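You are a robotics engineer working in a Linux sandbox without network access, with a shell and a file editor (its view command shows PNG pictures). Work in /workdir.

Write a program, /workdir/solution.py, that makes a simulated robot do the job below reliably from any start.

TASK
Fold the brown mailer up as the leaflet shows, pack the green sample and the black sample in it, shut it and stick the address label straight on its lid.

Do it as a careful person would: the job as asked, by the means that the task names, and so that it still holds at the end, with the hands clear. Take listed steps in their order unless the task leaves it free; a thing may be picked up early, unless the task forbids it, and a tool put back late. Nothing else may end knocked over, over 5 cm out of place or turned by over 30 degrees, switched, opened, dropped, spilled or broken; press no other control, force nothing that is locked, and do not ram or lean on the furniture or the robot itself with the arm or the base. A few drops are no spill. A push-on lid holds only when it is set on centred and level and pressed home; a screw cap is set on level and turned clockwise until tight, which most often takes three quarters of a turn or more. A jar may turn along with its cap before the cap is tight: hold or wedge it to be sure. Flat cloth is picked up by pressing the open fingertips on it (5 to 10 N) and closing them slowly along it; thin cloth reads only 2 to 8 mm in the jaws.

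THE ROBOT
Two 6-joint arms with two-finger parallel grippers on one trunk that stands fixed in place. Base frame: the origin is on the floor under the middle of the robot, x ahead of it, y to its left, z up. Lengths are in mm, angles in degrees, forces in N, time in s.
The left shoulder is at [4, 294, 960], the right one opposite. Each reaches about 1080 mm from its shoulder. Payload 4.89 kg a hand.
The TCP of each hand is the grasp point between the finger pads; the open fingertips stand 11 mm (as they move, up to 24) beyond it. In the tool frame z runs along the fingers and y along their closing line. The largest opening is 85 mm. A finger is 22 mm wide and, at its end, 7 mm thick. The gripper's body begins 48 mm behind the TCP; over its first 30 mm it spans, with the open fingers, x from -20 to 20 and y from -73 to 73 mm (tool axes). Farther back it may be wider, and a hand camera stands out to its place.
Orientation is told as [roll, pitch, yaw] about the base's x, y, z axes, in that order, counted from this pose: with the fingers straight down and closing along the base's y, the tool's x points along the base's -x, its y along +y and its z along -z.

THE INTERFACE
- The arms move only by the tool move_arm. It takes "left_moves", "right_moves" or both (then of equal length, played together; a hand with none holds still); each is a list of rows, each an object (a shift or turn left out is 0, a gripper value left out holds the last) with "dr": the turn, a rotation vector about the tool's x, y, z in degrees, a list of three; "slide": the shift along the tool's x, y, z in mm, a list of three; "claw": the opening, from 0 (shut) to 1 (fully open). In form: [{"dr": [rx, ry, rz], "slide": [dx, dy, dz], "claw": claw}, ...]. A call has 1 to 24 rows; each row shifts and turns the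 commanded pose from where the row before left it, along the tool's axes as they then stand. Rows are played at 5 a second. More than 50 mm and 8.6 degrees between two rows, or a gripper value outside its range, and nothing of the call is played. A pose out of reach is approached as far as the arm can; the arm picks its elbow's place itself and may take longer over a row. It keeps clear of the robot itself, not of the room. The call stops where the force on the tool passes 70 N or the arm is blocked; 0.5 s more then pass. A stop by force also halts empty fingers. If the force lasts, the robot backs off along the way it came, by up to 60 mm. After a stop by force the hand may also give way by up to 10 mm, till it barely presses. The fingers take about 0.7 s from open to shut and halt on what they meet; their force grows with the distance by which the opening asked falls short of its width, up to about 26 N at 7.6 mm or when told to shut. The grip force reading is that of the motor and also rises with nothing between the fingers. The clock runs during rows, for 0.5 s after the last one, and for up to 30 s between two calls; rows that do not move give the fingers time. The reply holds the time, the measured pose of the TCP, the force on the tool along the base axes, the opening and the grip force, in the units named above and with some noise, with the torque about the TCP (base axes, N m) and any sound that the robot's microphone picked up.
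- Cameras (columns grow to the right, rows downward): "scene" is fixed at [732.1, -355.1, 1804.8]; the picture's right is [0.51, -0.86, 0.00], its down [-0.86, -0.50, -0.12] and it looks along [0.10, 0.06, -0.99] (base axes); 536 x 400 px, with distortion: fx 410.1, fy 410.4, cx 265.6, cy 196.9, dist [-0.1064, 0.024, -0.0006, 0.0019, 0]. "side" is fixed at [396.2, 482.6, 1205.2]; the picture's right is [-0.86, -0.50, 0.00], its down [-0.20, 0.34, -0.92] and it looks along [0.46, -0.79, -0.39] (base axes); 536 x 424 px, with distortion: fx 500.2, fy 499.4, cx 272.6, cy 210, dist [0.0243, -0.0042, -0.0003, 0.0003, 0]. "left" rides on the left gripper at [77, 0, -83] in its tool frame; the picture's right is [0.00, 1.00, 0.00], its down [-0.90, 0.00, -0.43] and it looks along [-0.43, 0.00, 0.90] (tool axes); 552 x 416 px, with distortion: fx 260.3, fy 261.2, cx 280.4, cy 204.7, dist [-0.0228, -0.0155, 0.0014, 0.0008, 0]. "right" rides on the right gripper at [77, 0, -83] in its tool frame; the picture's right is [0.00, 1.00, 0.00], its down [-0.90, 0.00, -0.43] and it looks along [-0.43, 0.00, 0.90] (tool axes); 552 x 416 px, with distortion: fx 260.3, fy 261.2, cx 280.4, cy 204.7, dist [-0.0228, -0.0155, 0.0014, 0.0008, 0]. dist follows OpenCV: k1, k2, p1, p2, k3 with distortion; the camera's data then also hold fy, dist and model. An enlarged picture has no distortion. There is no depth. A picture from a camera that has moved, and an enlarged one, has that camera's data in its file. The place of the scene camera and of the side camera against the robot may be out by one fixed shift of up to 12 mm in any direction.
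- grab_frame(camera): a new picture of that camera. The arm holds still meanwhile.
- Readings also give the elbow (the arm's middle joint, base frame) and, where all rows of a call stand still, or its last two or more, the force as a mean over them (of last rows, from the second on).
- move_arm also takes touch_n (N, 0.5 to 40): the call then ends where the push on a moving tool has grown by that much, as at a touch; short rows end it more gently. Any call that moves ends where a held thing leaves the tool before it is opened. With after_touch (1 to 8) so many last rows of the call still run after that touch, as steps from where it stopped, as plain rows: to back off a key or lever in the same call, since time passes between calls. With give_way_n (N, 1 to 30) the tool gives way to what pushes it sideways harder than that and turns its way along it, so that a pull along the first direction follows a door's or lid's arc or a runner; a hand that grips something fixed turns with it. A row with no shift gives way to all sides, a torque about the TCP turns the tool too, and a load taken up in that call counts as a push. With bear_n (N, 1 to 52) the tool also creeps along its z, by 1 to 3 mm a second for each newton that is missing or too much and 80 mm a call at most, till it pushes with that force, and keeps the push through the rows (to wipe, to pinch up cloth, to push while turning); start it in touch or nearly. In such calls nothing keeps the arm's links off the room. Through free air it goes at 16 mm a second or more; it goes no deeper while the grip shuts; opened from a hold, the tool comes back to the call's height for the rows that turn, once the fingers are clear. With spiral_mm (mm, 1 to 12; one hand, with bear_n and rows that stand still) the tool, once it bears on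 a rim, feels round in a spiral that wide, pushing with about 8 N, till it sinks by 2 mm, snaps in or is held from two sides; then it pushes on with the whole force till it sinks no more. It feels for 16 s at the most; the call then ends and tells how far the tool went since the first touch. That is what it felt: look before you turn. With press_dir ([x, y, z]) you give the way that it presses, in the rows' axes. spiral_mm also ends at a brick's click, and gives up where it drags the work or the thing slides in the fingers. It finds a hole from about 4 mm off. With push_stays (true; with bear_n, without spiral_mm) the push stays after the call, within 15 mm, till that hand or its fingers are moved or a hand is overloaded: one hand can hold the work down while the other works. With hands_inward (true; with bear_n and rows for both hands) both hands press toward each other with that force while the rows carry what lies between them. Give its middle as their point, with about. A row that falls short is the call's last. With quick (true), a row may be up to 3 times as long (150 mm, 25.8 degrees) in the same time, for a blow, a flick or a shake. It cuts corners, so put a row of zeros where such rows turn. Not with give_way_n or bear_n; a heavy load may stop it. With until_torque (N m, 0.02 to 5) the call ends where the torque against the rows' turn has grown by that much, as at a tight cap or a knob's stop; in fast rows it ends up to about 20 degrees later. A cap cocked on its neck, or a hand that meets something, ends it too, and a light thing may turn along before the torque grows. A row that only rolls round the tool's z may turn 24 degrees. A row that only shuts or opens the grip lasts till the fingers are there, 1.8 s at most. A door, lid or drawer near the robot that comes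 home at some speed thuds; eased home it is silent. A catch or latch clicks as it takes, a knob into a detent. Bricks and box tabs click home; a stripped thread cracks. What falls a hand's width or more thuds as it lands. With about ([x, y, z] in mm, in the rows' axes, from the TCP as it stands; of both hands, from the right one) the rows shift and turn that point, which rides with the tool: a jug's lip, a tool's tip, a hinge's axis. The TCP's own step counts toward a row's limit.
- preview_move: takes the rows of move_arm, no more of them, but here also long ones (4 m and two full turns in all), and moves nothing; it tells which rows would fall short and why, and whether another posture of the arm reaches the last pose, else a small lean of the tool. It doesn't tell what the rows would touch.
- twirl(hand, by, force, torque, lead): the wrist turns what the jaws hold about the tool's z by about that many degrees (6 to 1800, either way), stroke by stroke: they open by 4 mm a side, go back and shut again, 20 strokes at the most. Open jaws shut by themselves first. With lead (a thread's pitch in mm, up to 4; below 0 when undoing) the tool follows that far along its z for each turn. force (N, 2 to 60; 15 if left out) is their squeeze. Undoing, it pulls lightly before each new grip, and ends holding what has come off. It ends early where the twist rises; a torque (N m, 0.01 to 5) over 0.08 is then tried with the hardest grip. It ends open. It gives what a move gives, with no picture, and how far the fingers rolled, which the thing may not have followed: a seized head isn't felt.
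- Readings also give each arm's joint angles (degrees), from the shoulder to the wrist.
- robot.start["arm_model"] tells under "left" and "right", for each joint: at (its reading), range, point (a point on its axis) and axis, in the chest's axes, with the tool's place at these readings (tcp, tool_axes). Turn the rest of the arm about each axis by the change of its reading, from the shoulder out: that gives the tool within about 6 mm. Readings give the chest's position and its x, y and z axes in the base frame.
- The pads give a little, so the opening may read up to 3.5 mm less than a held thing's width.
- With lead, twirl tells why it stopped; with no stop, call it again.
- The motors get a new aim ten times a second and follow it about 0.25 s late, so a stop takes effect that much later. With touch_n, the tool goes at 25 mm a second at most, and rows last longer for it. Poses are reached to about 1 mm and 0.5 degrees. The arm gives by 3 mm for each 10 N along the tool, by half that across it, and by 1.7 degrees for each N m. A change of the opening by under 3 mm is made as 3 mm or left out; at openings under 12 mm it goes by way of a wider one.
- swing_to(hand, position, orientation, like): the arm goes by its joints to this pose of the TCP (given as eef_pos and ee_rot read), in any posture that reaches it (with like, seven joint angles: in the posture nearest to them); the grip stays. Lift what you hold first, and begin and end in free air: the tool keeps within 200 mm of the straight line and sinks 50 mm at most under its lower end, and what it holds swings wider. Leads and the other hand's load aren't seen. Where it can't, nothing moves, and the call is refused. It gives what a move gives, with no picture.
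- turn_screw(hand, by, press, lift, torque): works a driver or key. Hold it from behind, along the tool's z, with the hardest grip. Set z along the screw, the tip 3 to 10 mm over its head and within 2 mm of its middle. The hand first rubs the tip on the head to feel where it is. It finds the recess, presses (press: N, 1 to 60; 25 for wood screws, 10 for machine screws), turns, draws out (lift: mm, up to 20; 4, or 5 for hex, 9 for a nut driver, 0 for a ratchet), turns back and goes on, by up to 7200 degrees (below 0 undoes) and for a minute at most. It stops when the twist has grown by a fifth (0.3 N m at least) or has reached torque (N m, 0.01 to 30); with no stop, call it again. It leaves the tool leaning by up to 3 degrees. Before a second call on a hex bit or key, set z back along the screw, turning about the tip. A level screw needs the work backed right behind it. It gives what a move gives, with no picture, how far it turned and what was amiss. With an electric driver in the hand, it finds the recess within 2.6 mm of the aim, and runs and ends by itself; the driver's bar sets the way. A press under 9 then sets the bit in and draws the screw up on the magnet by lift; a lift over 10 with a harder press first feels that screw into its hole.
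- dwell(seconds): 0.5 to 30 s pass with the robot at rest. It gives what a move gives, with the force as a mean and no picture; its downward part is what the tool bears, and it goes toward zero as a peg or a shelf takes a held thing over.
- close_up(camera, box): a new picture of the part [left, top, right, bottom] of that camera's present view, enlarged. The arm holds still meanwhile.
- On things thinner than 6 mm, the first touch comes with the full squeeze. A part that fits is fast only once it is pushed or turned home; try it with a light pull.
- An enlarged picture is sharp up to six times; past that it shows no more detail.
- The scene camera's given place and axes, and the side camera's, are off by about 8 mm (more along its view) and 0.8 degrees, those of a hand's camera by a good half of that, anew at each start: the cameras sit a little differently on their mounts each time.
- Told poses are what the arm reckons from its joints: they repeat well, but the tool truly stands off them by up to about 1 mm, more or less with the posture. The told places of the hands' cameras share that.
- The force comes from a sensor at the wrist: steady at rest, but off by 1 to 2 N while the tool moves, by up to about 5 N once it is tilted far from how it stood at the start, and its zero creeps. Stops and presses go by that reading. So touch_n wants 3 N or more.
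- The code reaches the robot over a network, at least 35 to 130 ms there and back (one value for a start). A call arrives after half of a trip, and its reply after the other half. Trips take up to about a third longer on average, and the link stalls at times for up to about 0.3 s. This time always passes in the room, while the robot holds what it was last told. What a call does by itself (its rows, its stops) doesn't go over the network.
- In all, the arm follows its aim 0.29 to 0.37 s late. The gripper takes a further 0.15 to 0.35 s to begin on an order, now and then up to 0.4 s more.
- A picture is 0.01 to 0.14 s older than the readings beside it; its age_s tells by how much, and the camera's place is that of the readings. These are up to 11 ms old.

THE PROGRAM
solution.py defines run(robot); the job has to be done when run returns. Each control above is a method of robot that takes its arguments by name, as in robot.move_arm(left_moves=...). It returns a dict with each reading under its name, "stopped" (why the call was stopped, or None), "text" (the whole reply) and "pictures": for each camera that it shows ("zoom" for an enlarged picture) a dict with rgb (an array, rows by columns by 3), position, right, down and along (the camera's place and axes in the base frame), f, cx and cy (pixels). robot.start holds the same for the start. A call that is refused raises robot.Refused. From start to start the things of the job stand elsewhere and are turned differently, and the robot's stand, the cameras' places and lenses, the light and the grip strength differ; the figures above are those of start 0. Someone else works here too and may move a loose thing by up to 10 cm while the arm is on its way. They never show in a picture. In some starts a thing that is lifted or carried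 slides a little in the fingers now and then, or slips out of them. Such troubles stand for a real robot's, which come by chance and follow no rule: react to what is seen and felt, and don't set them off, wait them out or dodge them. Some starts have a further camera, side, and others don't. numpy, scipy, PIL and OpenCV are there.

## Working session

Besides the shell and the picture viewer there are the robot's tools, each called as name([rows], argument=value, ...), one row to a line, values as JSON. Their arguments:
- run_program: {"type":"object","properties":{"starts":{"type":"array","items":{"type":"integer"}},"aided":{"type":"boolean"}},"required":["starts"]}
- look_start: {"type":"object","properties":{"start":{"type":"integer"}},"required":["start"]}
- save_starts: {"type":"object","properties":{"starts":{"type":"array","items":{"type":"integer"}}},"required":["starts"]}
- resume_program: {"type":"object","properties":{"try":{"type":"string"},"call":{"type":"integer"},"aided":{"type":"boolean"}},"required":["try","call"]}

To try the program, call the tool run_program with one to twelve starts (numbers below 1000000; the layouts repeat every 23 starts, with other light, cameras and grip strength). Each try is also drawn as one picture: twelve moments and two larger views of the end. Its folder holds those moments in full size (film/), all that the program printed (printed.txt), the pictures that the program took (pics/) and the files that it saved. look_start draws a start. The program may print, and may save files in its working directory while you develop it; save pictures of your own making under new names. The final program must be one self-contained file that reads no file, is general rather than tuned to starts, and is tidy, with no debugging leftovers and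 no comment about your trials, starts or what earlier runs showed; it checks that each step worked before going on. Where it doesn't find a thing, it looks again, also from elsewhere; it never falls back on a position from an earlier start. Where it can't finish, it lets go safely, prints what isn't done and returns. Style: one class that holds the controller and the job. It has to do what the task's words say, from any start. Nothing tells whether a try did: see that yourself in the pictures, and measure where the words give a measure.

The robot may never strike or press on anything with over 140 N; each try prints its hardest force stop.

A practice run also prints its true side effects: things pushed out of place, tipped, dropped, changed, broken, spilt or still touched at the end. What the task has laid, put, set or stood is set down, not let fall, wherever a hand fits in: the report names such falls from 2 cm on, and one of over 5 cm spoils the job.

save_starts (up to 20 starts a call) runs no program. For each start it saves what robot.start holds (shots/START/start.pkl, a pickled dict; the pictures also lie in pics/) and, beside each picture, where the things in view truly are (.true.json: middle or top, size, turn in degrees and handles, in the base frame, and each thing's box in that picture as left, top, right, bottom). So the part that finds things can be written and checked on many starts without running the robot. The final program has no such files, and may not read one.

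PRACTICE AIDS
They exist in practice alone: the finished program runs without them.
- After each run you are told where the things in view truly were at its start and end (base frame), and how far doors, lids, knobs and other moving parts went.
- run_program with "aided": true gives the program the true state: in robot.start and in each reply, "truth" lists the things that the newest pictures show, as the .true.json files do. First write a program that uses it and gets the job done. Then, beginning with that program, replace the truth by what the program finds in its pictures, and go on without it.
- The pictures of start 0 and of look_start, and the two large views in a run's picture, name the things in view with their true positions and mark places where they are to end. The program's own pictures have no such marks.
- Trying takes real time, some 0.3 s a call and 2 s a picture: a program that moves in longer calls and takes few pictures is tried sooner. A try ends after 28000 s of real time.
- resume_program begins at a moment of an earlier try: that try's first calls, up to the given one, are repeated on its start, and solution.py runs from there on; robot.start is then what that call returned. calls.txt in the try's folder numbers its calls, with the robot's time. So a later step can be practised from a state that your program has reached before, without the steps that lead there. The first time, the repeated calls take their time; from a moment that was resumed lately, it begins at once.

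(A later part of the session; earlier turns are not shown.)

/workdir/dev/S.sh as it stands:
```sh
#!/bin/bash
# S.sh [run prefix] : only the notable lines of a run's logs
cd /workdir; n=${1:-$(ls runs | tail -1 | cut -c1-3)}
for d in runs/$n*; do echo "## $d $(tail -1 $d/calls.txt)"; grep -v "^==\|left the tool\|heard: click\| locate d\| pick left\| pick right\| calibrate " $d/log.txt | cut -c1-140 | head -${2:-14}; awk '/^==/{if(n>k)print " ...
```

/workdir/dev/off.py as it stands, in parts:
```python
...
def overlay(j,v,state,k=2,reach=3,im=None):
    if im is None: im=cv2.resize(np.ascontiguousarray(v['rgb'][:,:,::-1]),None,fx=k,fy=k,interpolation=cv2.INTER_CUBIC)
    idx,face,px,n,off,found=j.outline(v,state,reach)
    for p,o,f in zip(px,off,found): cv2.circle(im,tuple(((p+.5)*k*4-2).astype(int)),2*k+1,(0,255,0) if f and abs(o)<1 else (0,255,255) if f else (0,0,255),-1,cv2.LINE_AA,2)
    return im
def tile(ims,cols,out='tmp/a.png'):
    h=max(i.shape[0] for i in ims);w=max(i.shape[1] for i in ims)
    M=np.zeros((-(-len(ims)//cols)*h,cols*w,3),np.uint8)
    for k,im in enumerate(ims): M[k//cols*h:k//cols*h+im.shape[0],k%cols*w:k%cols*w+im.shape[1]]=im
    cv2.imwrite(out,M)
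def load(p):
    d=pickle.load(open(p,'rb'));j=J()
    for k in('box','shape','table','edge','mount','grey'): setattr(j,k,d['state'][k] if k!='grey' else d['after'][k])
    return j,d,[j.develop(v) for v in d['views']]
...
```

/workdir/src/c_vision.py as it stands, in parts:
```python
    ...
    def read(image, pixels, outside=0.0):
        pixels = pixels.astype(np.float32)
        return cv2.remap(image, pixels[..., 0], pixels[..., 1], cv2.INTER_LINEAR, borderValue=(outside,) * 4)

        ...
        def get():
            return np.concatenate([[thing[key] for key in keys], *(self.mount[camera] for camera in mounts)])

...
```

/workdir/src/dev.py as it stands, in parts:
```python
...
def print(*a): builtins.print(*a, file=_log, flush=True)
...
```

run_program(starts=[50,52,54,56,59,60,61,62], aided=true)

```text
start 50: the program ran to its end; ended at 696 s after 427 calls; force stops 0; side effects: none; picture: runs/056_start50/film.png
truly, at the start (base frame, mm): brown mailer middle [830.0, -401.0, 731.0], turned 80.0 degrees; green sample middle [839.0, 83.0, 738.0], turned 87.0 degrees; brown mailer inside top [826.0, -401.0, 733.0], turned 80.0 degrees; black sample middle [783.0, -138.0, 738.0], turned -15.0 degrees; address label middle [849.0, -677.0, 806.0], turned -78.0 degrees; brown mailer tuck flap middle [627.0, -366.0, 731.0], turned to -0.0 degrees (shut 90.0, open 0.0); brown mailer left lid wing middle [677.0, -469.0, 731.0], turned to 0.0 degrees (shut 90.0, open 0.0); brown mailer lid middle [692.0, -377.0, 731.0], turned to -0.0 degrees (shut 90.0, open 0.0); brown mailer left back ear middle [745.0, -485.0, 731.0], turned to 0.0 degrees (shut 90.0, open 0.0); brown mailer right lid wing middle [709.0, -286.0, 731.0], turned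 to 0.0 degrees (shut 90.0, open 0.0); brown mailer back wall middle [760.0, -389.0, 731.0], turned to -0.0 degrees (shut 90.0, open 0.0); brown mailer right back ear middle [779.0, -293.0, 731.0], turned to 0.0 degrees (shut 90.0, open 0.0); brown mailer left outer wall middle [811.0, -513.0, 731.0], turned to -0.0 degrees (shut 90.0, open 0.0); brown mailer left wall top middle [805.0, -545.0, 731.0], turned to -0.0 degrees (shut 90.0, open 0.0); brown mailer left inner wall middle [800.0, -576.0, 731.0], turned to -0.0 degrees (shut 90.0, open 0.0)
truly, at the end (base frame, mm): brown mailer middle [645.0, -236.0, 731.0], turned -42.0 degrees; green sample middle [813.0, 11.0, 738.0], turned 0.0 degrees; brown mailer inside top [648.0, -233.0, 733.0], turned -42.0 degrees; black sample middle [910.0, 108.0, 738.0], turned 0.0 degrees; address label middle [849.0, -677.0, 806.0], turned -78.0 degrees; brown mailer tuck flap middle [670.0, -208.0, 896.0], turned to 0.8 degrees (shut 90.0, open 0.0); brown mailer front wall middle [617.0, -267.0, 761.0], turned to 89.9 degrees (shut 90.0, open 0.0); brown mailer left wall top middle [585.0, -183.0, 791.0], turned to 85.3 degrees (shut 90.0, open 0.0); brown mailer left front ear middle [569.0, -201.0, 759.0], turned to 89.3 degrees (shut 90.0, open 0.0); brown mailer lid middle [672.0, -207.0, 830.0], turned to 1.4 degrees (shut 90.0, open 0.0); brown mailer left lid wing middle [600.0, -148.0, 829.0], turned to 9.7 degrees (shut 90.0, open 0.0); brown mailer right wall top middle [705.0, -290.0, 791.0], turned to 88.0 degrees (shut 90.0, open 0.0); brown mailer right front ear middle [689.0, -308.0, 759.0], turned to 89.3 degrees (shut 90.0, open 0.0); brown mailer left inner wall middle [588.0, -185.0, 762.0], turned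 to 94.0 degrees (shut 90.0, open 0.0); brown mailer left outer wall middle [583.0, -181.0, 761.0], turned to 89.5 degrees (shut 90.0, open 0.0); brown mailer right lid wing middle [741.0, -269.0, 829.0], turned to 0.1 degrees (shut 90.0, open 0.0)
truly, parts that move: brown mailer tuck flap turns from 90 (shut) to 0 (open) degrees: -0 at the start, -0 to 2 on the way, 0.8 at the end; brown mailer left lid wing turns from 90 (shut) to 0 (open) degrees: 0 at the start, 0 to 9.7 on the way, 9.7 at the end; brown mailer lid turns from 90 (shut) to 0 (open) degrees: -0 at the start, -0 to 9.9 on the way, 1.4 at the end; brown mailer left back ear turns from 90 (shut) to 0 (open) degrees: 0 at the start, -14.4 to 154.6 on the way, 89.3 at the end; brown mailer right lid wing turns from 90 (shut) to 0 (open) degrees: 0 at the start, 0 to 0.1 on the way, 0.1 at the end; brown mailer back wall turns from 90 (shut) to 0 (open) degrees: -0 at the start, -0.2 to 143.2 on the way, 90.4 at the end; brown mailer right back ear turns from 90 (shut) to 0 (open) degrees: 0 at the start, -14.4 to 154.3 on the way, 89.3 at the end; brown mailer left outer wall turns from 90 (shut) to 0 (open) degrees: -0 at the start, -0.2 to 90.4 on the way, 89.5 at the end

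start 52: the program ran to its end; ended at 819 s after 507 calls; force stops 0; side effects: none; picture: runs/056_start52/film.png
truly, at the start (base frame, mm): brown mailer middle [763.0, -319.0, 731.0], turned 1.0 degrees; green sample middle [685.0, -26.0, 738.0], turned 8.0 degrees; brown mailer inside top [763.0, -315.0, 733.0], turned 1.0 degrees; black sample middle [801.0, 6.0, 738.0], turned -56.0 degrees; address label middle [827.0, -690.0, 806.0], turned -67.0 degrees; brown mailer left front ear middle [666.0, -390.0, 731.0], turned to -0.0 degrees (shut 90.0, open 0.0); brown mailer left inner wall middle [585.0, -322.0, 731.0], turned to -0.0 degrees (shut 90.0, open 0.0); brown mailer left wall top middle [617.0, -322.0, 731.0], turned to -0.0 degrees (shut 90.0, open 0.0); brown mailer left outer wall middle [650.0, -321.0, 731.0], turned to -0.0 degrees (shut 90.0, open 0.0); brown mailer front wall middle [764.0, -389.0, 731.0], turned to 0.0 degrees (shut 90.0, open 0.0); brown mailer left back ear middle [664.0, -251.0, 731.0], turned to 0.0 degrees (shut 90.0, open 0.0); brown mailer left lid wing middle [667.0, -181.0, 731.0], turned to 0.0 degrees (shut 90.0, open 0.0); brown mailer tuck flap middle [758.0, -113.0, 731.0], turned to -0.0 degrees (shut 90.0, open 0.0); brown mailer lid middle [760.0, -178.0, 731.0], turned to -0.0 degrees (shut 90.0, open 0.0); brown mailer back wall middle [761.0, -248.0, 731.0], turned to -0.0 degrees (shut 90.0, open 0.0); brown mailer right front ear middle [862.0, -386.0, 731.0], turned to -0.0 degrees (shut 90.0, open 0.0)
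truly, at the end (base frame, mm): brown mailer middle [655.0, -152.0, 731.0], turned -95.0 degrees; green sample middle [655.0, -151.0, 741.0], turned -95.0 degrees; brown mailer inside top [659.0, -152.0, 733.0], turned -95.0 degrees; black sample middle [656.0, -152.0, 758.0], turned -95.0 degrees; address label middle [655.0, -173.0, 790.0], turned -95.0 degrees; brown mailer right wall top middle [649.0, -232.0, 791.0], turned to 88.3 degrees (shut 90.0, open 0.0); brown mailer left wall top middle [662.0, -72.0, 791.0], turned to 86.5 degrees (shut 90.0, open 0.0); brown mailer right front ear middle [625.0, -230.0, 759.0], turned to 89.3 degrees (shut 90.0, open 0.0); brown mailer left front ear middle [638.0, -70.0, 759.0], turned to 89.3 degrees (shut 90.0, open 0.0); brown mailer right outer wall middle [648.0, -235.0, 761.0], turned to 89.5 degrees (shut 90.0, open 0.0); brown mailer right inner wall middle [649.0, -228.0, 762.0], turned to 91.0 degrees (shut 90.0, open 0.0); brown mailer right lid wing middle [652.0, -222.0, 768.0], turned to 94.7 degrees (shut 90.0, open 0.0); brown mailer left outer wall middle [662.0, -68.0, 761.0], turned to 89.5 degrees (shut 90.0, open 0.0); brown mailer left inner wall middle [661.0, -75.0, 762.0], turned to 92.8 degrees (shut 90.0, open 0.0); brown mailer left lid wing middle [663.0, -82.0, 768.0], turned to 96.1 degrees (shut 90.0, open 0.0); brown mailer right back ear middle [672.0, -233.0, 759.0], turned to 89.3 degrees (shut 90.0, open 0.0)
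truly, parts that move: brown mailer left front ear turns from 90 (shut) to 0 (open) degrees: -0 at the start, -16.6 to 155.2 on the way, 89.3 at the end; brown mailer left inner wall turns from 90 (shut) to 0 (open) degrees: -0 at the start, -0 to 109.9 on the way, 92.8 at the end; brown mailer left wall top turns from 90 (shut) to 0 (open) degrees: -0 at the start, -0 to 99.2 on the way, 86.5 at the end; brown mailer left outer wall turns from 90 (shut) to 0 (open) degrees: -0 at the start, -0.2 to 90.4 on the way, 89.5 at the end; brown mailer front wall turns from 90 (shut) to 0 (open) degrees: 0 at the start, 0 to 144.1 on the way, 89.1 at the end; brown mailer left back ear turns from 90 (shut) to 0 (open) degrees: 0 at the start, -20.5 to 153.8 on the way, 89.3 at the end; brown mailer left lid wing turns from 90 (shut) to 0 (open) degrees: 0 at the start, 0 to 168.1 on the way, 96.1 at the end; brown mailer tuck flap turns from 90 (shut) to 0 (open) degrees: -0 at the start, -0 to 124 on the way, 88.1 at the end

start 54: the program ran to its end; ended at 753 s after 479 calls; force stops 0; side effects: none; picture: runs/056_start54/film.png
truly, at the start (base frame, mm): brown mailer middle [717.0, -356.0, 731.0], turned -85.0 degrees; green sample middle [701.0, -55.0, 738.0], turned 19.0 degrees; brown mailer inside top [721.0, -355.0, 733.0], turned -85.0 degrees; black sample middle [822.0, -68.0, 738.0], turned 64.0 degrees; address label middle [788.0, -587.0, 806.0], turned -75.0 degrees; brown mailer right front ear middle [656.0, -459.0, 731.0], turned to -0.0 degrees (shut 90.0, open 0.0); brown mailer front wall middle [647.0, -361.0, 731.0], turned to 0.0 degrees (shut 90.0, open 0.0); brown mailer right outer wall middle [726.0, -468.0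, 731.0], turned to -0.0 degrees (shut 90.0, open 0.0); brown mailer right wall top middle [729.0, -501.0, 731.0], turned to -0.0 degrees (shut 90.0, open 0.0); brown mailer right inner wall middle [732.0, -533.0, 731.0], turned to -0.0 degrees (shut 90.0, open 0.0); brown mailer left inner wall middle [703.0, -178.0, 731.0], turned to -0.0 degrees (shut 90.0, open 0.0); brown mailer left front ear middle [640.0, -264.0, 731.0], turned to -0.0 degrees (shut 90.0, open 0.0); brown mailer right back ear middle [794.0, -447.0, 731.0], turned to 0.0 degrees (shut 90.0, open 0.0); brown mailer left wall top middle [705.0, -210.0, 731.0], turned to -0.0 degrees (shut 90.0, open 0.0); brown mailer back wall middle [788.0, -350.0, 731.0], turned to -0.0 degrees (shut 90.0, open 0.0); label feeder middle [849.0, -571.0, 767.0], turned -75.0 degrees
truly, at the end (base frame, mm): brown mailer middle [665.0, -151.0, 731.0], turned -90.0 degrees; green sample middle [665.0, -152.0, 741.0], turned -91.0 degrees; brown mailer inside top [669.0, -151.0, 733.0], turned -90.0 degrees; black sample middle [665.0, -152.0, 758.0], turned -90.0 degrees; address label middle [664.0, -172.0, 790.0], turned -92.0 degrees; brown mailer right wall top middle [664.0, -231.0, 791.0], turned to 89.4 degrees (shut 90.0, open 0.0); brown mailer left wall top middle [666.0, -71.0, 791.0], turned to 86.9 degrees (shut 90.0, open 0.0); brown mailer left front ear middle [642.0, -71.0, 759.0], turned to 89.3 degrees (shut 90.0, open 0.0); brown mailer right front ear middle [640.0, -231.0, 759.0], turned to 89.3 degrees (shut 90.0, open 0.0); brown mailer left outer wall middle [666.0, -68.0, 761.0], turned to 89.5 degrees (shut 90.0, open 0.0); brown mailer right outer wall middle [664.0, -235.0, 761.0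], turned to 89.5 degrees (shut 90.0, open 0.0); brown mailer left inner wall middle [666.0, -75.0, 762.0], turned to 92.4 degrees (shut 90.0, open 0.0); brown mailer right inner wall middle [664.0, -228.0, 762.0], turned to 89.9 degrees (shut 90.0, open 0.0); brown mailer left lid wing middle [668.0, -81.0, 768.0], turned to 96.1 degrees (shut 90.0, open 0.0); brown mailer right lid wing middle [667.0, -221.0, 768.0], turned to 96.0 degrees (shut 90.0, open 0.0); brown mailer right back ear middle [688.0, -231.0, 759.0], turned to 89.3 degrees (shut 90.0, open 0.0)
truly, parts that move: brown mailer right front ear turns from 90 (shut) to 0 (open) degrees: -0 at the start, -20.6 to 159.7 on the way, 89.3 at the end; brown mailer front wall turns from 90 (shut) to 0 (open) degrees: 0 at the start, 0 to 145.7 on the way, 89.1 at the end; brown mailer right outer wall turns from 90 (shut) to 0 (open) degrees: -0 at the start, -0.3 to 90.5 on the way, 89.5 at the end; brown mailer right wall top turns from 90 (shut) to 0 (open) degrees: -0 at the start, -0 to 99.8 on the way, 89.4 at the end; brown mailer right inner wall turns from 90 (shut) to 0 (open) degrees: -0 at the start, -0 to 108.6 on the way, 89.9 at the end; brown mailer left inner wall turns from 90 (shut) to 0 (open) degrees: -0 at the start, -0 to 109.7 on the way, 92.4 at the end; brown mailer left front ear turns from 90 (shut) to 0 (open) degrees: -0 at the start, -20.6 to 157.8 on the way, 89.3 at the end; brown mailer right back ear turns from 90 (shut) to 0 (open) degrees: 0 at the start, -22.4 to 153.5 on the way, 89.3 at the end

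start 56: the program ran to its end; ended at 821 s after 523 calls; force stops 0; side effects: none; picture: runs/056_start56/film.png
truly, at the start (base frame, mm): brown mailer middle [718.0, -495.0, 731.0], turned -103.0 degrees; green sample middle [739.0, -46.0, 738.0], turned -80.0 degrees; brown mailer inside top [722.0, -496.0, 733.0], turned -103.0 degrees; black sample middle [752.0, -189.0, 738.0], turned 66.0 degrees; address label middle [855.0, -661.0, 806.0], turned -113.0 degrees; brown mailer right front ear middle [629.0, -575.0, 731.0], turned to -0.0 degrees (shut 90.0, open 0.0); brown mailer front wall middle [650.0, -479.0, 731.0], turned to 0.0 degrees (shut 90.0, open 0.0); brown mailer right outer wall middle [694.0, -605.0, 731.0], turned to -0.0 degrees (shut 90.0, open 0.0); brown mailer right wall top middle [686.0, -637.0, 731.0], turned to -0.0 degrees (shut 90.0, open 0.0); brown mailer right inner wall middle [679.0, -668.0, 731.0], turned to -0.0 degrees (shut 90.0, open 0.0); brown mailer left front ear middle [672.0, -384.0, 731.0], turned to -0.0 degrees (shut 90.0, open 0.0)
truly, at the end (base frame, mm): brown mailer middle [672.0, -153.0, 731.0], turned -94.0 degrees; green sample middle [671.0, -153.0, 741.0], turned -94.0 degrees; brown mailer inside top [676.0, -153.0, 733.0], turned -94.0 degrees; black sample middle [671.0, -153.0, 758.0], turned -94.0 degrees; address label middle [672.0, -175.0, 790.0], turned -93.0 degrees; brown mailer right wall top middle [667.0, -233.0, 791.0], turned to 87.1 degrees (shut 90.0, open 0.0); brown mailer right front ear middle [643.0, -232.0, 759.0], turned to 89.3 degrees (shut 90.0, open 0.0); brown mailer left wall top middle [677.0, -73.0, 791.0], turned to 87.6 degrees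 (shut 90.0, open 0.0); brown mailer left front ear middle [653.0, -72.0, 759.0], turned to 89.3 degrees (shut 90.0, open 0.0); brown mailer right outer wall middle [667.0, -236.0, 761.0], turned to 89.5 degrees (shut 90.0, open 0.0); brown mailer right inner wall middle [668.0, -229.0, 762.0], turned to 92.2 degrees (shut 90.0, open 0.0); brown mailer right lid wing middle [670.0, -223.0, 768.0], turned to 96.5 degrees (shut 90.0, open 0.0); brown mailer left outer wall middle [677.0, -70.0, 761.0], turned to 89.5 degrees (shut 90.0, open 0.0); brown mailer left inner wall middle [677.0, -77.0, 762.0], turned to 91.7 degrees (shut 90.0, open 0.0); brown mailer left lid wing middle [679.0, -83.0, 768.0], turned to 95.8 degrees (shut 90.0, open 0.0); brown mailer right back ear middle [690.0, -234.0, 759.0], turned to 89.3 degrees (shut 90.0, open 0.0)
truly, parts that move: brown mailer right front ear turns from 90 (shut) to 0 (open) degrees: -0 at the start, -17.4 to 157.8 on the way, 89.3 at the end; brown mailer front wall turns from 90 (shut) to 0 (open) degrees: 0 at the start, 0 to 144.4 on the way, 89.1 at the end; brown mailer right outer wall turns from 90 (shut) to 0 (open) degrees: -0 at the start, -0.2 to 90.9 on the way, 89.5 at the end; brown mailer right wall top turns from 90 (shut) to 0 (open) degrees: -0 at the start, -0 to 100 on the way, 87.1 at the end; brown mailer right inner wall turns from 90 (shut) to 0 (open) degrees: -0 at the start, -0 to 109.3 on the way, 92.2 at the end; brown mailer left front ear turns from 90 (shut) to 0 (open) degrees: -0 at the start, -17.4 to 155.6 on the way, 89.3 at the end; brown mailer left outer wall turns from 90 (shut) to 0 (open) degrees: -0 at the start, -0.2 to 90.4 on the way, 89.5 at the end; brown mailer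 left wall top turns from 90 (shut) to 0 (open) degrees: -0 at the start, -0 to 99.3 on the way, 87.6 at the end

start 59: the program ran to its end; ended at 623 s after 366 calls; force stops 0; side effects: none; picture: runs/056_start59/film.png
truly, at the start (base frame, mm): brown mailer middle [807.0, -414.0, 732.0], turned -128.0 degrees; green sample middle [829.0, 34.0, 738.0], turned 30.0 degrees; brown mailer inside top [810.0, -417.0, 733.0], turned -128.0 degrees; black sample middle [827.0, -195.0, 738.0], turned -42.0 degrees; address label middle [869.0, -633.0, 806.0], turned -115.0 degrees; brown mailer right inner wall middle [698.0, -555.0, 732.0], turned to -0.0 degrees (shut 90.0, open 0.0); brown mailer right wall top middle [718.0, -530.0, 732.0], turned to -0.0 degrees (shut 90.0, open 0.0); brown mailer right front ear middle [693.0, -449.0, 732.0], turned to 0.0 degrees (shut 90.0, open 0.0); brown mailer right outer wall middle [738.0, -504.0, 732.0], turned to -0.0 degrees (shut 90.0, open 0.0); brown mailer right back ear middle [802.0, -534.0, 731.0], turned to 0.0 degrees (shut 90.0, open 0.0); brown mailer front wall middle [751.0, -371.0, 732.0], turned to -0.0 degrees (shut 90.0, open 0.0); brown mailer right lid wing middle [861.0, -573.0, 731.0], turned to 0.0 degrees (shut 90.0, open 0.0); brown mailer back wall middle [863.0, -458.0, 731.0], turned to 0.0 degrees (shut 90.0, open 0.0)
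truly, at the end (base frame, mm): brown mailer middle [713.0, -150.0, 731.0], turned -90.0 degrees; green sample middle [807.0, 107.0, 738.0], turned 0.0 degrees; brown mailer inside top [717.0, -150.0, 733.0], turned -90.0 degrees; black sample middle [910.0, 107.0, 738.0], turned -1.0 degrees; address label middle [862.0, -642.0, 806.0], turned -110.0 degrees; brown mailer right wall top middle [713.0, -230.0, 790.0], turned to 94.2 degrees (shut 90.0, open 0.0); brown mailer left wall top middle [714.0, -69.0, 790.0], turned to 94.0 degrees (shut 90.0, open 0.0); brown mailer left lid wing middle [750.0, -57.0, 829.0], turned to 8.6 degrees (shut 90.0, open 0.0); brown mailer right lid wing middle [752.0, -243.0, 829.0], turned to 1.4 degrees (shut 90.0, open 0.0); brown mailer right front ear middle [689.0, -229.0, 759.0], turned to 89.3 degrees (shut 90.0, open 0.0); brown mailer left front ear middle [690.0, -69.0, 759.0], turned to 89.3 degrees (shut 90.0, open 0.0); brown mailer right outer wall middle [713.0, -233.0, 761.0], turned to 89.6 degrees (shut 90.0, open 0.0); brown mailer left outer wall middle [714.0, -66.0, 761.0], turned to 89.5 degrees (shut 90.0, open 0.0); brown mailer right inner wall middle [713.0, -226.0, 761.0], turned to 85.1 degrees (shut 90.0, open 0.0); brown mailer left inner wall middle [714.0, -73.0, 761.0], turned to 85.3 degrees (shut 90.0, open 0.0); brown mailer tuck flap middle [750.0, -150.0, 896.0], turned to 0.6 degrees (shut 90.0, open 0.0)
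truly, parts that move: brown mailer right inner wall turns from 90 (shut) to 0 (open) degrees: -0 at the start, -0 to 99.9 on the way, 85.1 at the end; brown mailer right wall top turns from 90 (shut) to 0 (open) degrees: -0 at the start, -0 to 100.2 on the way, 94.2 at the end; brown mailer right front ear turns from 90 (shut) to 0 (open) degrees: 0 at the start, -17.9 to 159.5 on the way, 89.3 at the end; brown mailer right outer wall turns from 90 (shut) to 0 (open) degrees: -0 at the start, -0.2 to 90.5 on the way, 89.6 at the end; brown mailer right back ear turns from 90 (shut) to 0 (open) degrees: 0 at the start, -21.3 to 153.4 on the way, 89.3 at the end; brown mailer front wall turns from 90 (shut) to 0 (open) degrees: -0 at the start, -0 to 144.6 on the way, 90.5 at the end; brown mailer right lid wing turns from 90 (shut) to 0 (open) degrees: 0 at the start, 0 to 1.5 on the way, 1.4 at the end; brown mailer back wall turns from 90 (shut) to 0 (open) degrees: 0 at the start, -0.2 to 145.6 on the way, 90.8 at the end

start 60: the program ran to its end; ended at 750 s after 475 calls; force stops 0; side effects: none; picture: runs/056_start60/film.png
truly, at the start (base frame, mm): brown mailer middle [769.0, -366.0, 731.0], turned -118.0 degrees; green sample middle [835.0, 38.0, 738.0], turned 161.0 degrees; brown mailer inside top [773.0, -368.0, 733.0], turned -118.0 degrees; black sample middle [781.0, -118.0, 738.0], turned -36.0 degrees; address label middle [848.0, -677.0, 806.0], turned -72.0 degrees; brown mailer right front ear middle [662.0, -419.0, 731.0], turned to -0.0 degrees (shut 90.0, open 0.0); brown mailer right inner wall middle [685.0, -523.0, 731.0], turned to -0.0 degrees (shut 90.0, open 0.0); brown mailer right wall top middle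 [700.0, -495.0, 731.0], turned to -0.0 degrees (shut 90.0, open 0.0); brown mailer right outer wall middle [716.0, -466.0, 731.0], turned to -0.0 degrees (shut 90.0, open 0.0); brown mailer front wall middle [707.0, -333.0, 731.0], turned to 0.0 degrees (shut 90.0, open 0.0); brown mailer right back ear middle [784.0, -485.0, 731.0], turned to 0.0 degrees (shut 90.0, open 0.0); brown mailer back wall middle [832.0, -400.0, 731.0], turned to -0.0 degrees (shut 90.0, open 0.0)
truly, at the end (base frame, mm): brown mailer middle [644.0, -151.0, 731.0], turned -100.0 degrees; green sample middle [643.0, -151.0, 741.0], turned 80.0 degrees; brown mailer inside top [648.0, -152.0, 733.0], turned -100.0 degrees; black sample middle [644.0, -152.0, 758.0], turned -101.0 degrees; address label middle [641.0, -170.0, 790.0], turned -100.0 degrees; brown mailer right wall top middle [631.0, -231.0, 790.0], turned to 93.7 degrees (shut 90.0, open 0.0); brown mailer right front ear middle [607.0, -226.0, 759.0], turned to 89.3 degrees (shut 90.0, open 0.0); brown mailer left wall top middle [657.0, -72.0, 790.0], turned to 91.3 degrees (shut 90.0, open 0.0); brown mailer right outer wall middle [630.0, -234.0, 761.0], turned to 89.5 degrees (shut 90.0, open 0.0); brown mailer right inner wall middle [631.0, -227.0, 761.0], turned to 85.6 degrees (shut 90.0, open 0.0); brown mailer left front ear middle [633.0, -68.0, 759.0], turned to 89.3 degrees (shut 90.0, open 0.0); brown mailer right lid wing middle [635.0, -221.0, 768.0], turned to 96.2 degrees (shut 90.0, open 0.0); brown mailer right back ear middle [654.0, -234.0, 759.0], turned to 89.3 degrees (shut 90.0, open 0.0); brown mailer left outer wall middle [658.0, -69.0, 761.0], turned to 89.5 degrees (shut 90.0, open 0.0);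 brown mailer left inner wall middle [657.0, -76.0, 762.0], turned to 88.0 degrees (shut 90.0, open 0.0); brown mailer left lid wing middle [658.0, -83.0, 768.0], turned to 96.4 degrees (shut 90.0, open 0.0)
truly, parts that move: brown mailer right front ear turns from 90 (shut) to 0 (open) degrees: -0 at the start, -16 to 157.6 on the way, 89.3 at the end; brown mailer right inner wall turns from 90 (shut) to 0 (open) degrees: -0 at the start, -0 to 99.4 on the way, 85.6 at the end; brown mailer right wall top turns from 90 (shut) to 0 (open) degrees: -0 at the start, -0 to 100 on the way, 93.7 at the end; brown mailer right outer wall turns from 90 (shut) to 0 (open) degrees: -0 at the start, -0.2 to 90.5 on the way, 89.5 at the end; brown mailer front wall turns from 90 (shut) to 0 (open) degrees: 0 at the start, 0 to 143.9 on the way, 89.1 at the end; brown mailer right back ear turns from 90 (shut) to 0 (open) degrees: 0 at the start, -20.8 to 152.2 on the way, 89.3 at the end; brown mailer back wall turns from 90 (shut) to 0 (open) degrees: -0 at the start, -0.2 to 145.5 on the way, 91.3 at the end; brown mailer left front ear turns from 90 (shut) to 0 (open) degrees: -0 at the start, -16 to 155.8 on the way, 89.3 at the end

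start 61: the program ran to its end; ended at 903 s after 542 calls; force stops 0; side effects: none; picture: runs/056_start61/film.png
truly, at the start (base frame, mm): brown mailer middle [723.0, -459.0, 731.0], turned -101.0 degrees; green sample middle [676.0, -246.0, 738.0], turned 6.0 degrees; brown mailer inside top [727.0, -459.0, 733.0], turned -101.0 degrees; black sample middle [705.0, -75.0, 738.0], turned -22.0 degrees; address label middle [760.0, -758.0, 806.0], turned -73.0 degrees; brown mailer right front ear middle [636.0, -541.0, 731.0], turned to -0.0 degrees (shut 90.0, open 0.0); brown mailer front wall middle [654.0, -445.0, 731.0], turned to 0.0 degrees (shut 90.0, open 0.0); brown mailer right inner wall middle [689.0, -633.0, 731.0], turned to -0.0 degrees (shut 90.0, open 0.0); brown mailer right wall top middle [695.0, -602.0, 731.0], turned to -0.0 degrees (shut 90.0, open 0.0); brown mailer right outer wall middle [701.0, -569.0, 731.0], turned to -0.0 degrees (shut 90.0, open 0.0); brown mailer left inner wall middle [758.0, -284.0, 731.0], turned to -0.0 degrees (shut 90.0, open 0.0); brown mailer left front ear middle [674.0, -349.0, 731.0], turned to -0.0 degrees (shut 90.0, open 0.0)
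truly, at the end (base frame, mm): brown mailer middle [652.0, -110.0, 731.0], turned -94.0 degrees; green sample middle [642.0, -110.0, 741.0], turned -95.0 degrees; brown mailer inside top [656.0, -110.0, 733.0], turned -94.0 degrees; black sample middle [643.0, -110.0, 758.0], turned -94.0 degrees; address label middle [651.0, -135.0, 799.0], turned -92.0 degrees; brown mailer left wall top middle [658.0, -30.0, 790.0], turned to 93.2 degrees (shut 90.0, open 0.0); brown mailer left front ear middle [633.0, -28.0, 759.0], turned to 89.3 degrees (shut 90.0, open 0.0); brown mailer left lid wing middle [657.0, -40.0, 776.0], turned to 95.8 degrees (shut 90.0, open 0.0); brown mailer left outer wall middle [658.0, -26.0, 761.0], turned to 89.5 degrees (shut 90.0, open 0.0); brown mailer left inner wall middle [657.0, -33.0, 761.0], turned to 86.1 degrees (shut 90.0, open 0.0); brown mailer tuck flap middle [615.0, -107.0, 777.0], turned to 96.7 degrees (shut 90.0, open 0.0); brown mailer left back ear middle [681.0, -31.0, 759.0], turned to 89.3 degrees (shut 90.0, open 0.0); brown mailer front wall middle [610.0, -107.0, 761.0], turned to 89.3 degrees (shut 90.0, open 0.0); brown mailer right wall top middle [647.0, -190.0, 790.0], turned to 92.2 degrees (shut 90.0, open 0.0); brown mailer lid middle [655.0, -110.0, 797.0], turned to 81.5 degrees (shut 90.0, open 0.0); brown mailer right front ear middle [623.0, -188.0, 759.0], turned to 89.3 degrees (shut 90.0, open 0.0)
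truly, parts that move: brown mailer right front ear turns from 90 (shut) to 0 (open) degrees: -0 at the start, -18.2 to 158.4 on the way, 89.3 at the end; brown mailer front wall turns from 90 (shut) to 0 (open) degrees: 0 at the start, 0 to 144.7 on the way, 89.3 at the end; brown mailer right inner wall turns from 90 (shut) to 0 (open) degrees: -0 at the start, -0 to 109.2 on the way, 87.1 at the end; brown mailer right wall top turns from 90 (shut) to 0 (open) degrees: -0 at the start, -0 to 100 on the way, 92.2 at the end; brown mailer right outer wall turns from 90 (shut) to 0 (open) degrees: -0 at the start, -0.3 to 90.8 on the way, 89.5 at the end; brown mailer left inner wall turns from 90 (shut) to 0 (open) degrees: -0 at the start, -0 to 109.2 on the way, 86.1 at the end; brown mailer left front ear turns from 90 (shut) to 0 (open) degrees: -0 at the start, -18.2 to 159.8 on the way, 89.3 at the end; brown mailer left outer wall turns from 90 (shut) to 0 (open) degrees: -0 at the start, -0.2 to 90.4 on the way, 89.5 at the end

start 62: the program ran to its end; ended at 790 s after 477 calls; force stops 0; side effects: none; picture: runs/056_start62/film.png
truly, at the start (base frame, mm): brown mailer middle [683.0, -422.0, 731.0], turned -100.0 degrees; green sample middle [686.0, -98.0, 738.0], turned -13.0 degrees; brown mailer inside top [686.0, -422.0, 733.0], turned -100.0 degrees; black sample middle [819.0, -140.0, 738.0], turned 154.0 degrees; address label middle [773.0, -638.0, 806.0], turned -88.0 degrees; brown mailer right inner wall middle [650.0, -596.0, 731.0], turned to -0.0 degrees (shut 90.0, open 0.0); brown mailer right front ear middle [597.0, -505.0, 731.0], turned to -0.0 degrees (shut 90.0, open 0.0); brown mailer right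 wall top middle [656.0, -565.0, 731.0], turned to -0.0 degrees (shut 90.0, open 0.0); brown mailer right outer wall middle [662.0, -533.0, 731.0], turned to -0.0 degrees (shut 90.0, open 0.0); brown mailer front wall middle [613.0, -409.0, 731.0], turned to -0.0 degrees (shut 90.0, open 0.0); brown mailer right back ear middle [733.0, -530.0, 731.0], turned to 0.0 degrees (shut 90.0, open 0.0); label feeder middle [836.0, -636.0, 767.0], turned -88.0 degrees; brown mailer right lid wing middle [803.0, -538.0, 731.0], turned to 0.0 degrees (shut 90.0, open 0.0); brown mailer back wall middle [753.0, -435.0, 731.0], turned to -0.0 degrees (shut 90.0, open 0.0)
truly, at the end (base frame, mm): brown mailer middle [664.0, -152.0, 731.0], turned -92.0 degrees; green sample middle [661.0, -151.0, 741.0], turned -92.0 degrees; brown mailer inside top [668.0, -152.0, 733.0], turned -92.0 degrees; black sample middle [664.0, -151.0, 758.0], turned 88.0 degrees; address label middle [663.0, -172.0, 790.0], turned -91.0 degrees; brown mailer right wall top middle [662.0, -232.0, 790.0], turned to 93.4 degrees (shut 90.0, open 0.0); brown mailer left wall top middle [667.0, -72.0, 790.0], turned to 94.2 degrees (shut 90.0, open 0.0); brown mailer right front ear middle [637.0, -231.0, 759.0], turned to 89.3 degrees (shut 90.0, open 0.0); brown mailer left front ear middle [643.0, -71.0, 759.0], turned to 89.3 degrees (shut 90.0, open 0.0); brown mailer right outer wall middle [661.0, -235.0, 761.0], turned to 89.5 degrees (shut 90.0, open 0.0); brown mailer right inner wall middle [662.0, -228.0, 761.0], turned to 85.9 degrees (shut 90.0, open 0.0); brown mailer right lid wing middle [664.0, -222.0, 768.0], turned to 95.4 degrees (shut 90.0, open 0.0); brown mailer left outer wall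 middle [667.0, -68.0, 761.0], turned to 89.5 degrees (shut 90.0, open 0.0); brown mailer left inner wall middle [667.0, -75.0, 761.0], turned to 85.1 degrees (shut 90.0, open 0.0); brown mailer left lid wing middle [669.0, -82.0, 768.0], turned to 96.0 degrees (shut 90.0, open 0.0); brown mailer right back ear middle [685.0, -233.0, 759.0], turned to 89.3 degrees (shut 90.0, open 0.0)
truly, parts that move: brown mailer right inner wall turns from 90 (shut) to 0 (open) degrees: -0 at the start, -0 to 108 on the way, 85.9 at the end; brown mailer right front ear turns from 90 (shut) to 0 (open) degrees: -0 at the start, -20.9 to 158.8 on the way, 89.3 at the end; brown mailer right wall top turns from 90 (shut) to 0 (open) degrees: -0 at the start, -0 to 99.9 on the way, 93.4 at the end; brown mailer right outer wall turns from 90 (shut) to 0 (open) degrees: -0 at the start, -0.3 to 90.8 on the way, 89.5 at the end; brown mailer front wall turns from 90 (shut) to 0 (open) degrees: -0 at the start, -0 to 145.8 on the way, 89.1 at the end; brown mailer right back ear turns from 90 (shut) to 0 (open) degrees: 0 at the start, -15.9 to 153.7 on the way, 89.3 at the end; brown mailer right lid wing turns from 90 (shut) to 0 (open) degrees: 0 at the start, 0 to 166.8 on the way, 95.4 at the end; brown mailer back wall turns from 90 (shut) to 0 (open) degrees: -0 at the start, -0.2 to 143.5 on the way, 91.3 at the end
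```

```bash
cd /workdir && dev/S.sh
```

```text
## runs/056_start50 427 696.3 s move_arm
  #309 pick FAILED m0.27 err(0.5 53.4 -2.0)
Packing the green sample: the green sample has been moved
  #330 confirm FAILED m0.10 err(61.1 68.9 -31.6)
Packing the green sample: the green sample didn't go into the tray
    #336 text: left hand out of reach, approached as far as the arm can: row 5 (row 5: joint 3 at its end (1 is at the shoulder); short by 7
  #369 confirm FAILED m0.14 err(61.1 62.5 -28.8)
Packing the green sample: the green sample didn't go into the tray
    #375 text: left hand out of reach, approached as far as the arm can: row 5 (row 5: joint 3 at its end (1 is at the shoulder); short by 7
Drawing back: a pose was out of reach
  #408 confirm FAILED m0.05 err(64.5 85.6 -47.8)
Packing the green sample: the green sample didn't go into the tray
    #414 text: left hand out of reach, approached as far as the arm can: row 5 (row 5: joint 3 at its end (1 is at the shoulder); short by 6
Giving up: Packing the green sample failed four times. Not done: pack the green sample.
## runs/056_start52 507 818.9 s close_up
  #346 pick FAILED m0.19 err(87.6 -16.5 -2.2)
Packing the black sample: the black sample has been moved
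  #482 hanging label err(-0.2 0.3 -0.8) twist -1.0 pitch 34 m1.00
  #507 LABEL at u,v [21.2  1.5] skew -0.1
The mailer is folded, packed, shut and labelled.
   retried: == #340 t551 pack the black sample 2
## runs/056_start54 479 753.0 s close_up
  #454 hanging label err(1.1 0.0 -0.1) twist -0.9 pitch 34 m1.00
  #479 LABEL at u,v [20. -1.] skew -2.3
The mailer is folded, packed, shut and labelled.
## runs/056_start56 523 821.0 s close_up
  #498 hanging label err(0.4 0.2 -0.9) twist -0.9 pitch 35 m1.00
  #523 LABEL at u,v [21.3  0.8] skew 1.0
The mailer is folded, packed, shut and labelled.
   retried: == #414 t640 shut the lid 2
## runs/056_start59 366 623.1 s move_arm
Giving up: Folding the back wall failed four times. Not done: back wall upright.
## runs/056_start60 475 749.8 s close_up
  #456 hanging label err(0.4 -0.8 -0.1) twist -0.4 pitch 35 m1.00
    #464 text: right hand out of reach, approached as far as the arm can: row 1 (row 1: the arm would meet the other arm; short by 36.0 mm a
Sticking the label on: a pose was out of reach
    #465 text: right hand out of reach, approached as far as the arm can: row 1 (row 1: the arm would meet the other arm; short by 22.0 mm a
Drawing back: a pose was out of reach
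    #466 text: right hand out of reach, approached as far as the arm can: row 1 (row 1: the arm would meet the other arm; short by 36.0 mm a
Drawing back: a pose was out of reach
  #475 LABEL at u,v [19.9  0.1] skew -1.4
The mailer is folded, packed, shut and labelled.
## runs/056_start61 542 902.6 s close_up
  #453 confirm m0.62 err(0.3 -1.0 -0.0)
  #517 hanging label err(0.0 -0.6 -0.4) twist -0.2 pitch 36 m1.00
  #542 LABEL at u,v [19.7  0.8] skew 1.3
The mailer is folded, packed, shut and labelled.
   retried: == #306 t516 back wall upright 3
   retried: == #449 t744 shut the lid 2
## runs/056_start62 477 790.0 s close_up
  #452 hanging label err(-0.4 1.0 -1.9) twist -1.7 pitch 34 m0.98
  #477 LABEL at u,v [19.2 -1.4] skew 0.4
The mailer is folded, packed, shut and labelled.
22:30:49
```

```bash
cd /workdir; tail -n 22 runs/056_start50/log.txt | cut -c1-150; echo; tail -n 9 runs/056_start59/log.txt | cut -c1-150; echo; grep -A30 "back wall upright" runs/056_start61/log.txt | cut -c1-150; grep -A3 "shut the lid" runs/056_start56/log.txt | cut -c1-150
```

```text
  #309 pick FAILED m0.27 err(0.5 53.4 -2.0)
Packing the green sample: the green sample has been moved
  #317 t531 locate d64 y-149 yaw-89.6 err(1.1 -1.1 0.4) m0.96 FW=90 BW=89
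  #326 pick left green sample at 811 12 tilt 12 err(-0.8 0.8 -0.1) gap 80.1
  #330 confirm FAILED m0.10 err(61.1 68.9 -31.6)
Packing the green sample: the green sample didn't go into the tray
    #336 text: left hand out of reach, approached as far as the arm can: row 5 (row 5: joint 3 at its end (1 is at the shoulder); short by 7.0 mm and 
  #343 t571 locate d3 y-218 yaw-58.3 err(-0.3 -0.5 -0.3) m0.87 FW=90/90 BW=87 TF=10/1
  #357 t592 locate d60 y-151 yaw-89.8 err(0.1 -0.5 0.2) m0.97 FW=90 BW=90
  #365 pick left green sample at 813 12 tilt 12 err(0.2 1.3 0.7) gap 80.1
  #369 confirm FAILED m0.14 err(61.1 62.5 -28.8)
Packing the green sample: the green sample didn't go into the tray
    #375 text: left hand out of reach, approached as far as the arm can: row 5 (row 5: joint 3 at its end (1 is at the shoulder); short by 7.0 mm and 
Drawing back: a pose was out of reach
  #382 t632 locate d-1 y-213 yaw-61.0 err(-0.2 -0.4 0.0) m0.98 FW=90/90 BW=90
  #396 t651 locate d61 y-150 yaw-89.8 err(0.5 -0.4 0.2) m0.96 FW=90 BW=90
  #404 pick left green sample at 813 12 tilt 12 err(0.1 1.0 -0.2) gap 80.3
  #408 confirm FAILED m0.05 err(64.5 85.6 -47.8)
Packing the green sample: the green sample didn't go into the tray
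    #414 text: left hand out of reach, approached as far as the arm can: row 5 (row 5: joint 3 at its end (1 is at the shoulder); short by 6.0 mm and 
  #423 t691 locate d-4 y-237 yaw-42.0 err(-0.1 -0.9 0.0) m0.96 FW=90/90 BW=90
Giving up: Packing the green sample failed four times. Not done: pack the green sample.

== #275 t464 left inner wall
    #296 text: heard: click
  #303 t513 locate d63 y-149 yaw-89.8 err(1.0 -1.0 0.2) m0.91 FW=88 BW=80 RLW=9/0 RWTt=84/94 RIW=95/85 LLW=16/9 LOW=89/90 LWTt=84/94 LIW=95/85
== #303 t513 back wall upright
  #318 t539 locate d63 y-150 yaw-90.0 err(0.5 -0.5 -0.0) m0.95 FW=89 BW=84 RWTt=84/94 RIW=95/85 LWTt=84/94 LIW=95/85
  #333 t564 locate d64 y-150 yaw-90.2 err(0.1 -1.1 -0.2) m0.95 FW=89 BW=84 TF=-6/1 RWTt=84/94 RIW=95/85 LWTt=84/94 LIW=95/85
  #348 t593 locate d64 y-150 yaw-90.3 err(0.5 -0.2 -0.3) m0.94 FW=89 BW=84 TF=-6/1 RWTt=84/94 RIW=95/85 LWTt=84/94 LIW=95/85
  #363 t619 locate d66 y-150 yaw-90.7 err(1.6 -0.2 -0.7) m0.93 FW=88 BW=85 TF=-6/1 RWTt=84/94 RIW=95/85 LWTt=84/94 LIW=95/85
Giving up: Folding the back wall failed four times. Not done: back wall upright.

== #306 t516 back wall upright
  #321 t541 locate d61 y-152 yaw-91.1 err(0.4 -0.8 -0.1) m0.88 FW=90 BW=84 TF=-6/1 RWTt=84/93 RIW=95/86 LWTt=84/94 LIW=95/85
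  #336 t566 locate d61 y-152 yaw-91.8 err(-0.6 -0.9 -0.8) m0.91 FW=91 BW=85 RWTt=84/93 RIW=95/86 LWTt=84/94 LIW=95/85
  #351 t591 locate d62 y-152 yaw-92.6 err(-0.4 -0.4 -0.6) m0.94 FW=90 BW=86 TF=7/1 RWTt=84/93 RIW=95/86 LWTt=84/94 LIW=95/85
== #351 t591 pack the green sample
  #360 pick left green sample at 857 110 tilt 12 err(0.1 0.6 0.1) gap 80.0
  #373 t622 locate d62 y-152 yaw-92.5 err(-0.4 -0.5 -0.5) m0.97 FW=90 BW=89 TF=10/1 RWTt=84/93 RIW=95/86 LWTt=84/94 LIW=95/85
== #374 t622 pack the black sample
  #383 pick left black sample at 757 108 tilt 12 err(-0.3 0.9 -0.5) gap 80.0
  #396 t652 locate d62 y-152 yaw-92.4 err(-0.3 -0.4 -0.4) m0.96 FW=90 BW=90 TF=11/1 RWTt=84/93 RIW=95/86 LWTt=84/94 LIW=95/85
== #397 t652 left wing
  #414 t684 locate d62 y-153 yaw-92.5 err(-0.2 -0.8 -0.5) m0.95 FW=90 BW=91 TF=12/1 RWTt=84/93 RIW=95/86 LLW=96/96 LWTt=84/94 LIW=95/85
== #414 t684 right wing
  #431 t714 locate d63 y-153 yaw-92.6 err(-0.5 -0.6 -0.6) m0.95 FW=90 BW=93 RLW=96/95 RWTt=84/93 RIW=95/86 LWTt=84/94 LIW=95/85
== #431 t714 tuck flap
  #449 t744 locate d109 y-156 yaw-93.0 err(0.3 -1.0 -0.0) m0.75 FW=90 BW=91 TF=64/36 RWTt=84/93 RIW=95/87 LWTt=84/94 LIW=95/85
== #449 t744 shut the lid
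  #453 confirm m0.62 err(0.3 -1.0 -0.0)
  #462 t761 locate d60 y-151 yaw-90.2 err(-0.3 -1.5 -0.2) m0.83 FW=90 BW=90 TF=63/36 RWTt=84/93 RIW=95/87 LWTt=84/94 LIW=95/86
    #475 text: stopped in row 4 (right hand): the held thing left the tool; the commanded pose is now the measured one
    #478 text: stopped in row 4 (right hand): the held thing left the tool; the commanded pose is now the measured one
  #495 t819 locate d53 y-152 yaw-93.2 err(-0.1 -1.2 -0.2) m0.91 FW=90 BW=91 L=93 TF=88 RWTt=84/92 RIW=95/87 LWTt=84/94 LIW=95/86
== #495 t819 stick the label on
  #517 hanging label err(0.0 -0.6 -0.4) twist -0.2 pitch 36 m1.00
  #541 t902 locate d54 y-110 yaw-93.9 err(0.5 -0.4 0.1) m0.99 FW=89/89 BW=89 L=94/82 TF=88/97 RWTt=84/92 LWTt=84/93 LIW=95/86
  #542 LABEL at u,v [19.7  0.8] skew 1.3
The mailer is folded, packed, shut and labelled.
== #414 t640 shut the lid
    #440 text: stopped in row 4 (left hand): the held thing left the tool; the commanded pose is now the measured one
  #445 t693 locate d73 y-153 yaw-94.4 err(0.5 -0.3 -0.4) m0.99 FW=90 BW=91 L=50 TF=52/50
    #471 text: stopped in row 4 (left hand): the held thing left the tool; the commanded pose is now the measured one
```

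View /workdir/runs/056_start61/film.png

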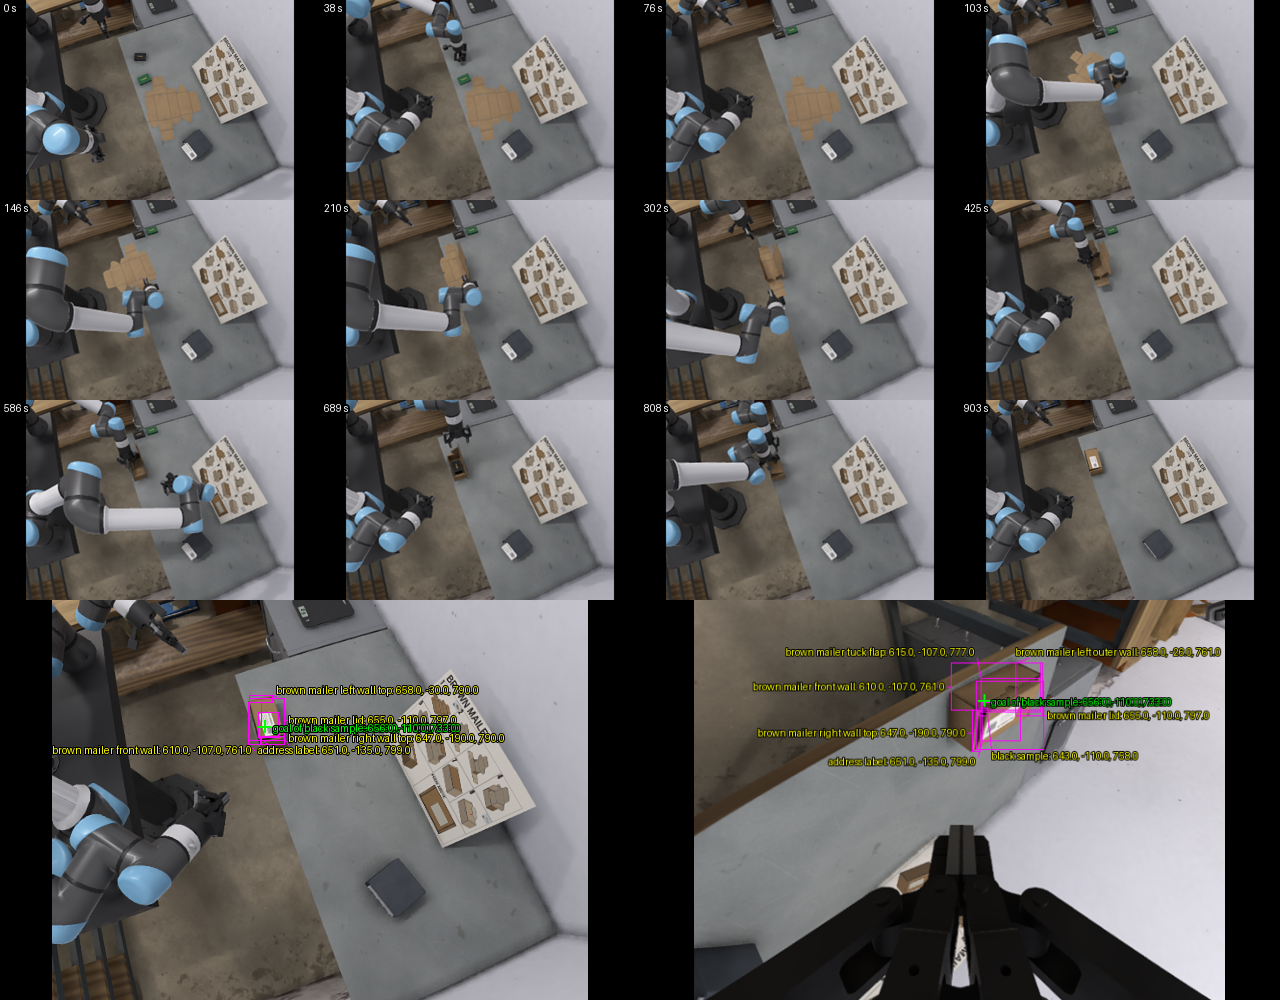

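```bash
cd /workdir && ls runs/056_start61/v | tail -12 | tr '\n' ' '; sed -n 431,450p runs/056_start61/calls.txt | tr '\n' ';'; cat > dev/t7.py <<'EOF'
exec(open('/workdir/dev/off.py').read())
ims=[]
for n in ('0431','0449','0495'):
    j,d,vs=load(glob.glob('runs/056_start61/v/%s_locate.pkl'%n)[0])
    print(n,[(k,v['centre'],v.get('now')) for k,v in d['truth'].items() if 'sample' in k or k in('brown mailer','lid','tuck flap')])
    for v in vs[:3]:
        im=overlay(j,v,d['after']['box'],k=1)
        ims.append(cv2.resize(im,(440,330)))
tile(ims,3)
EOF
rm -f tmp/a.png; python3 dev/t7.py
```

```text
0336_locate.pkl 0351_locate.pkl 0373_locate.pkl 0396_locate.pkl 0414_locate.pkl 0431_locate.pkl 0449_locate.pkl 0453_confirm.pkl 0462_locate.pkl 0495_locate.pkl 0517_label.pkl 0541_locate.pkl 431 714.6 s close_up;432 719.6 s move_arm;433 719.8 s close_up;434 719.9 s close_up;435 720.0 s close_up;436 721.5 s move_arm;437 723.6 s move_arm;438 725.2 s move_arm;439 727.0 s move_arm;440 728.5 s move_arm;441 730.1 s move_arm;442 733.8 s dwell;443 735.8 s move_arm;444 738.2 s move_arm;445 739.4 s move_arm;446 743.5 s move_arm;447 743.6 s close_up;448 743.8 s close_up;449 743.9 s close_up;450 746.5 s move_arm;0431 [('brown mailer', [661.0, -152.0, 731.0], None), ('green sample', [661.0, -152.0, 741.0], None), ('black sample', [660.0, -152.0, 758.0], None), ('lid', [702.0, -153.0, 830.0], -0.6), ('tuck flap', [702.0, -153.0, 896.0], 0.7)]
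0449 [('brown mailer', [707.0, -155.0, 731.0], None), ('green sample', [696.0, -155.0, 741.0], None), ('black sample', [696.0, -155.0, 758.0], None), ('lid', [735.0, -156.0, 828.0], 19.1), ('tuck flap', [700.0, -154.0, 880.0], 35.8)]
0495 [('brown mailer', [651.0, -151.0, 731.0], None), ('green sample', [641.0, -152.0, 741.0], None), ('black sample', [641.0, -152.0, 758.0], None), ('lid', [654.0, -151.0, 806.0], 66.8), ('tuck flap', [615.0, -149.0, 795.0], 106.0)]
```

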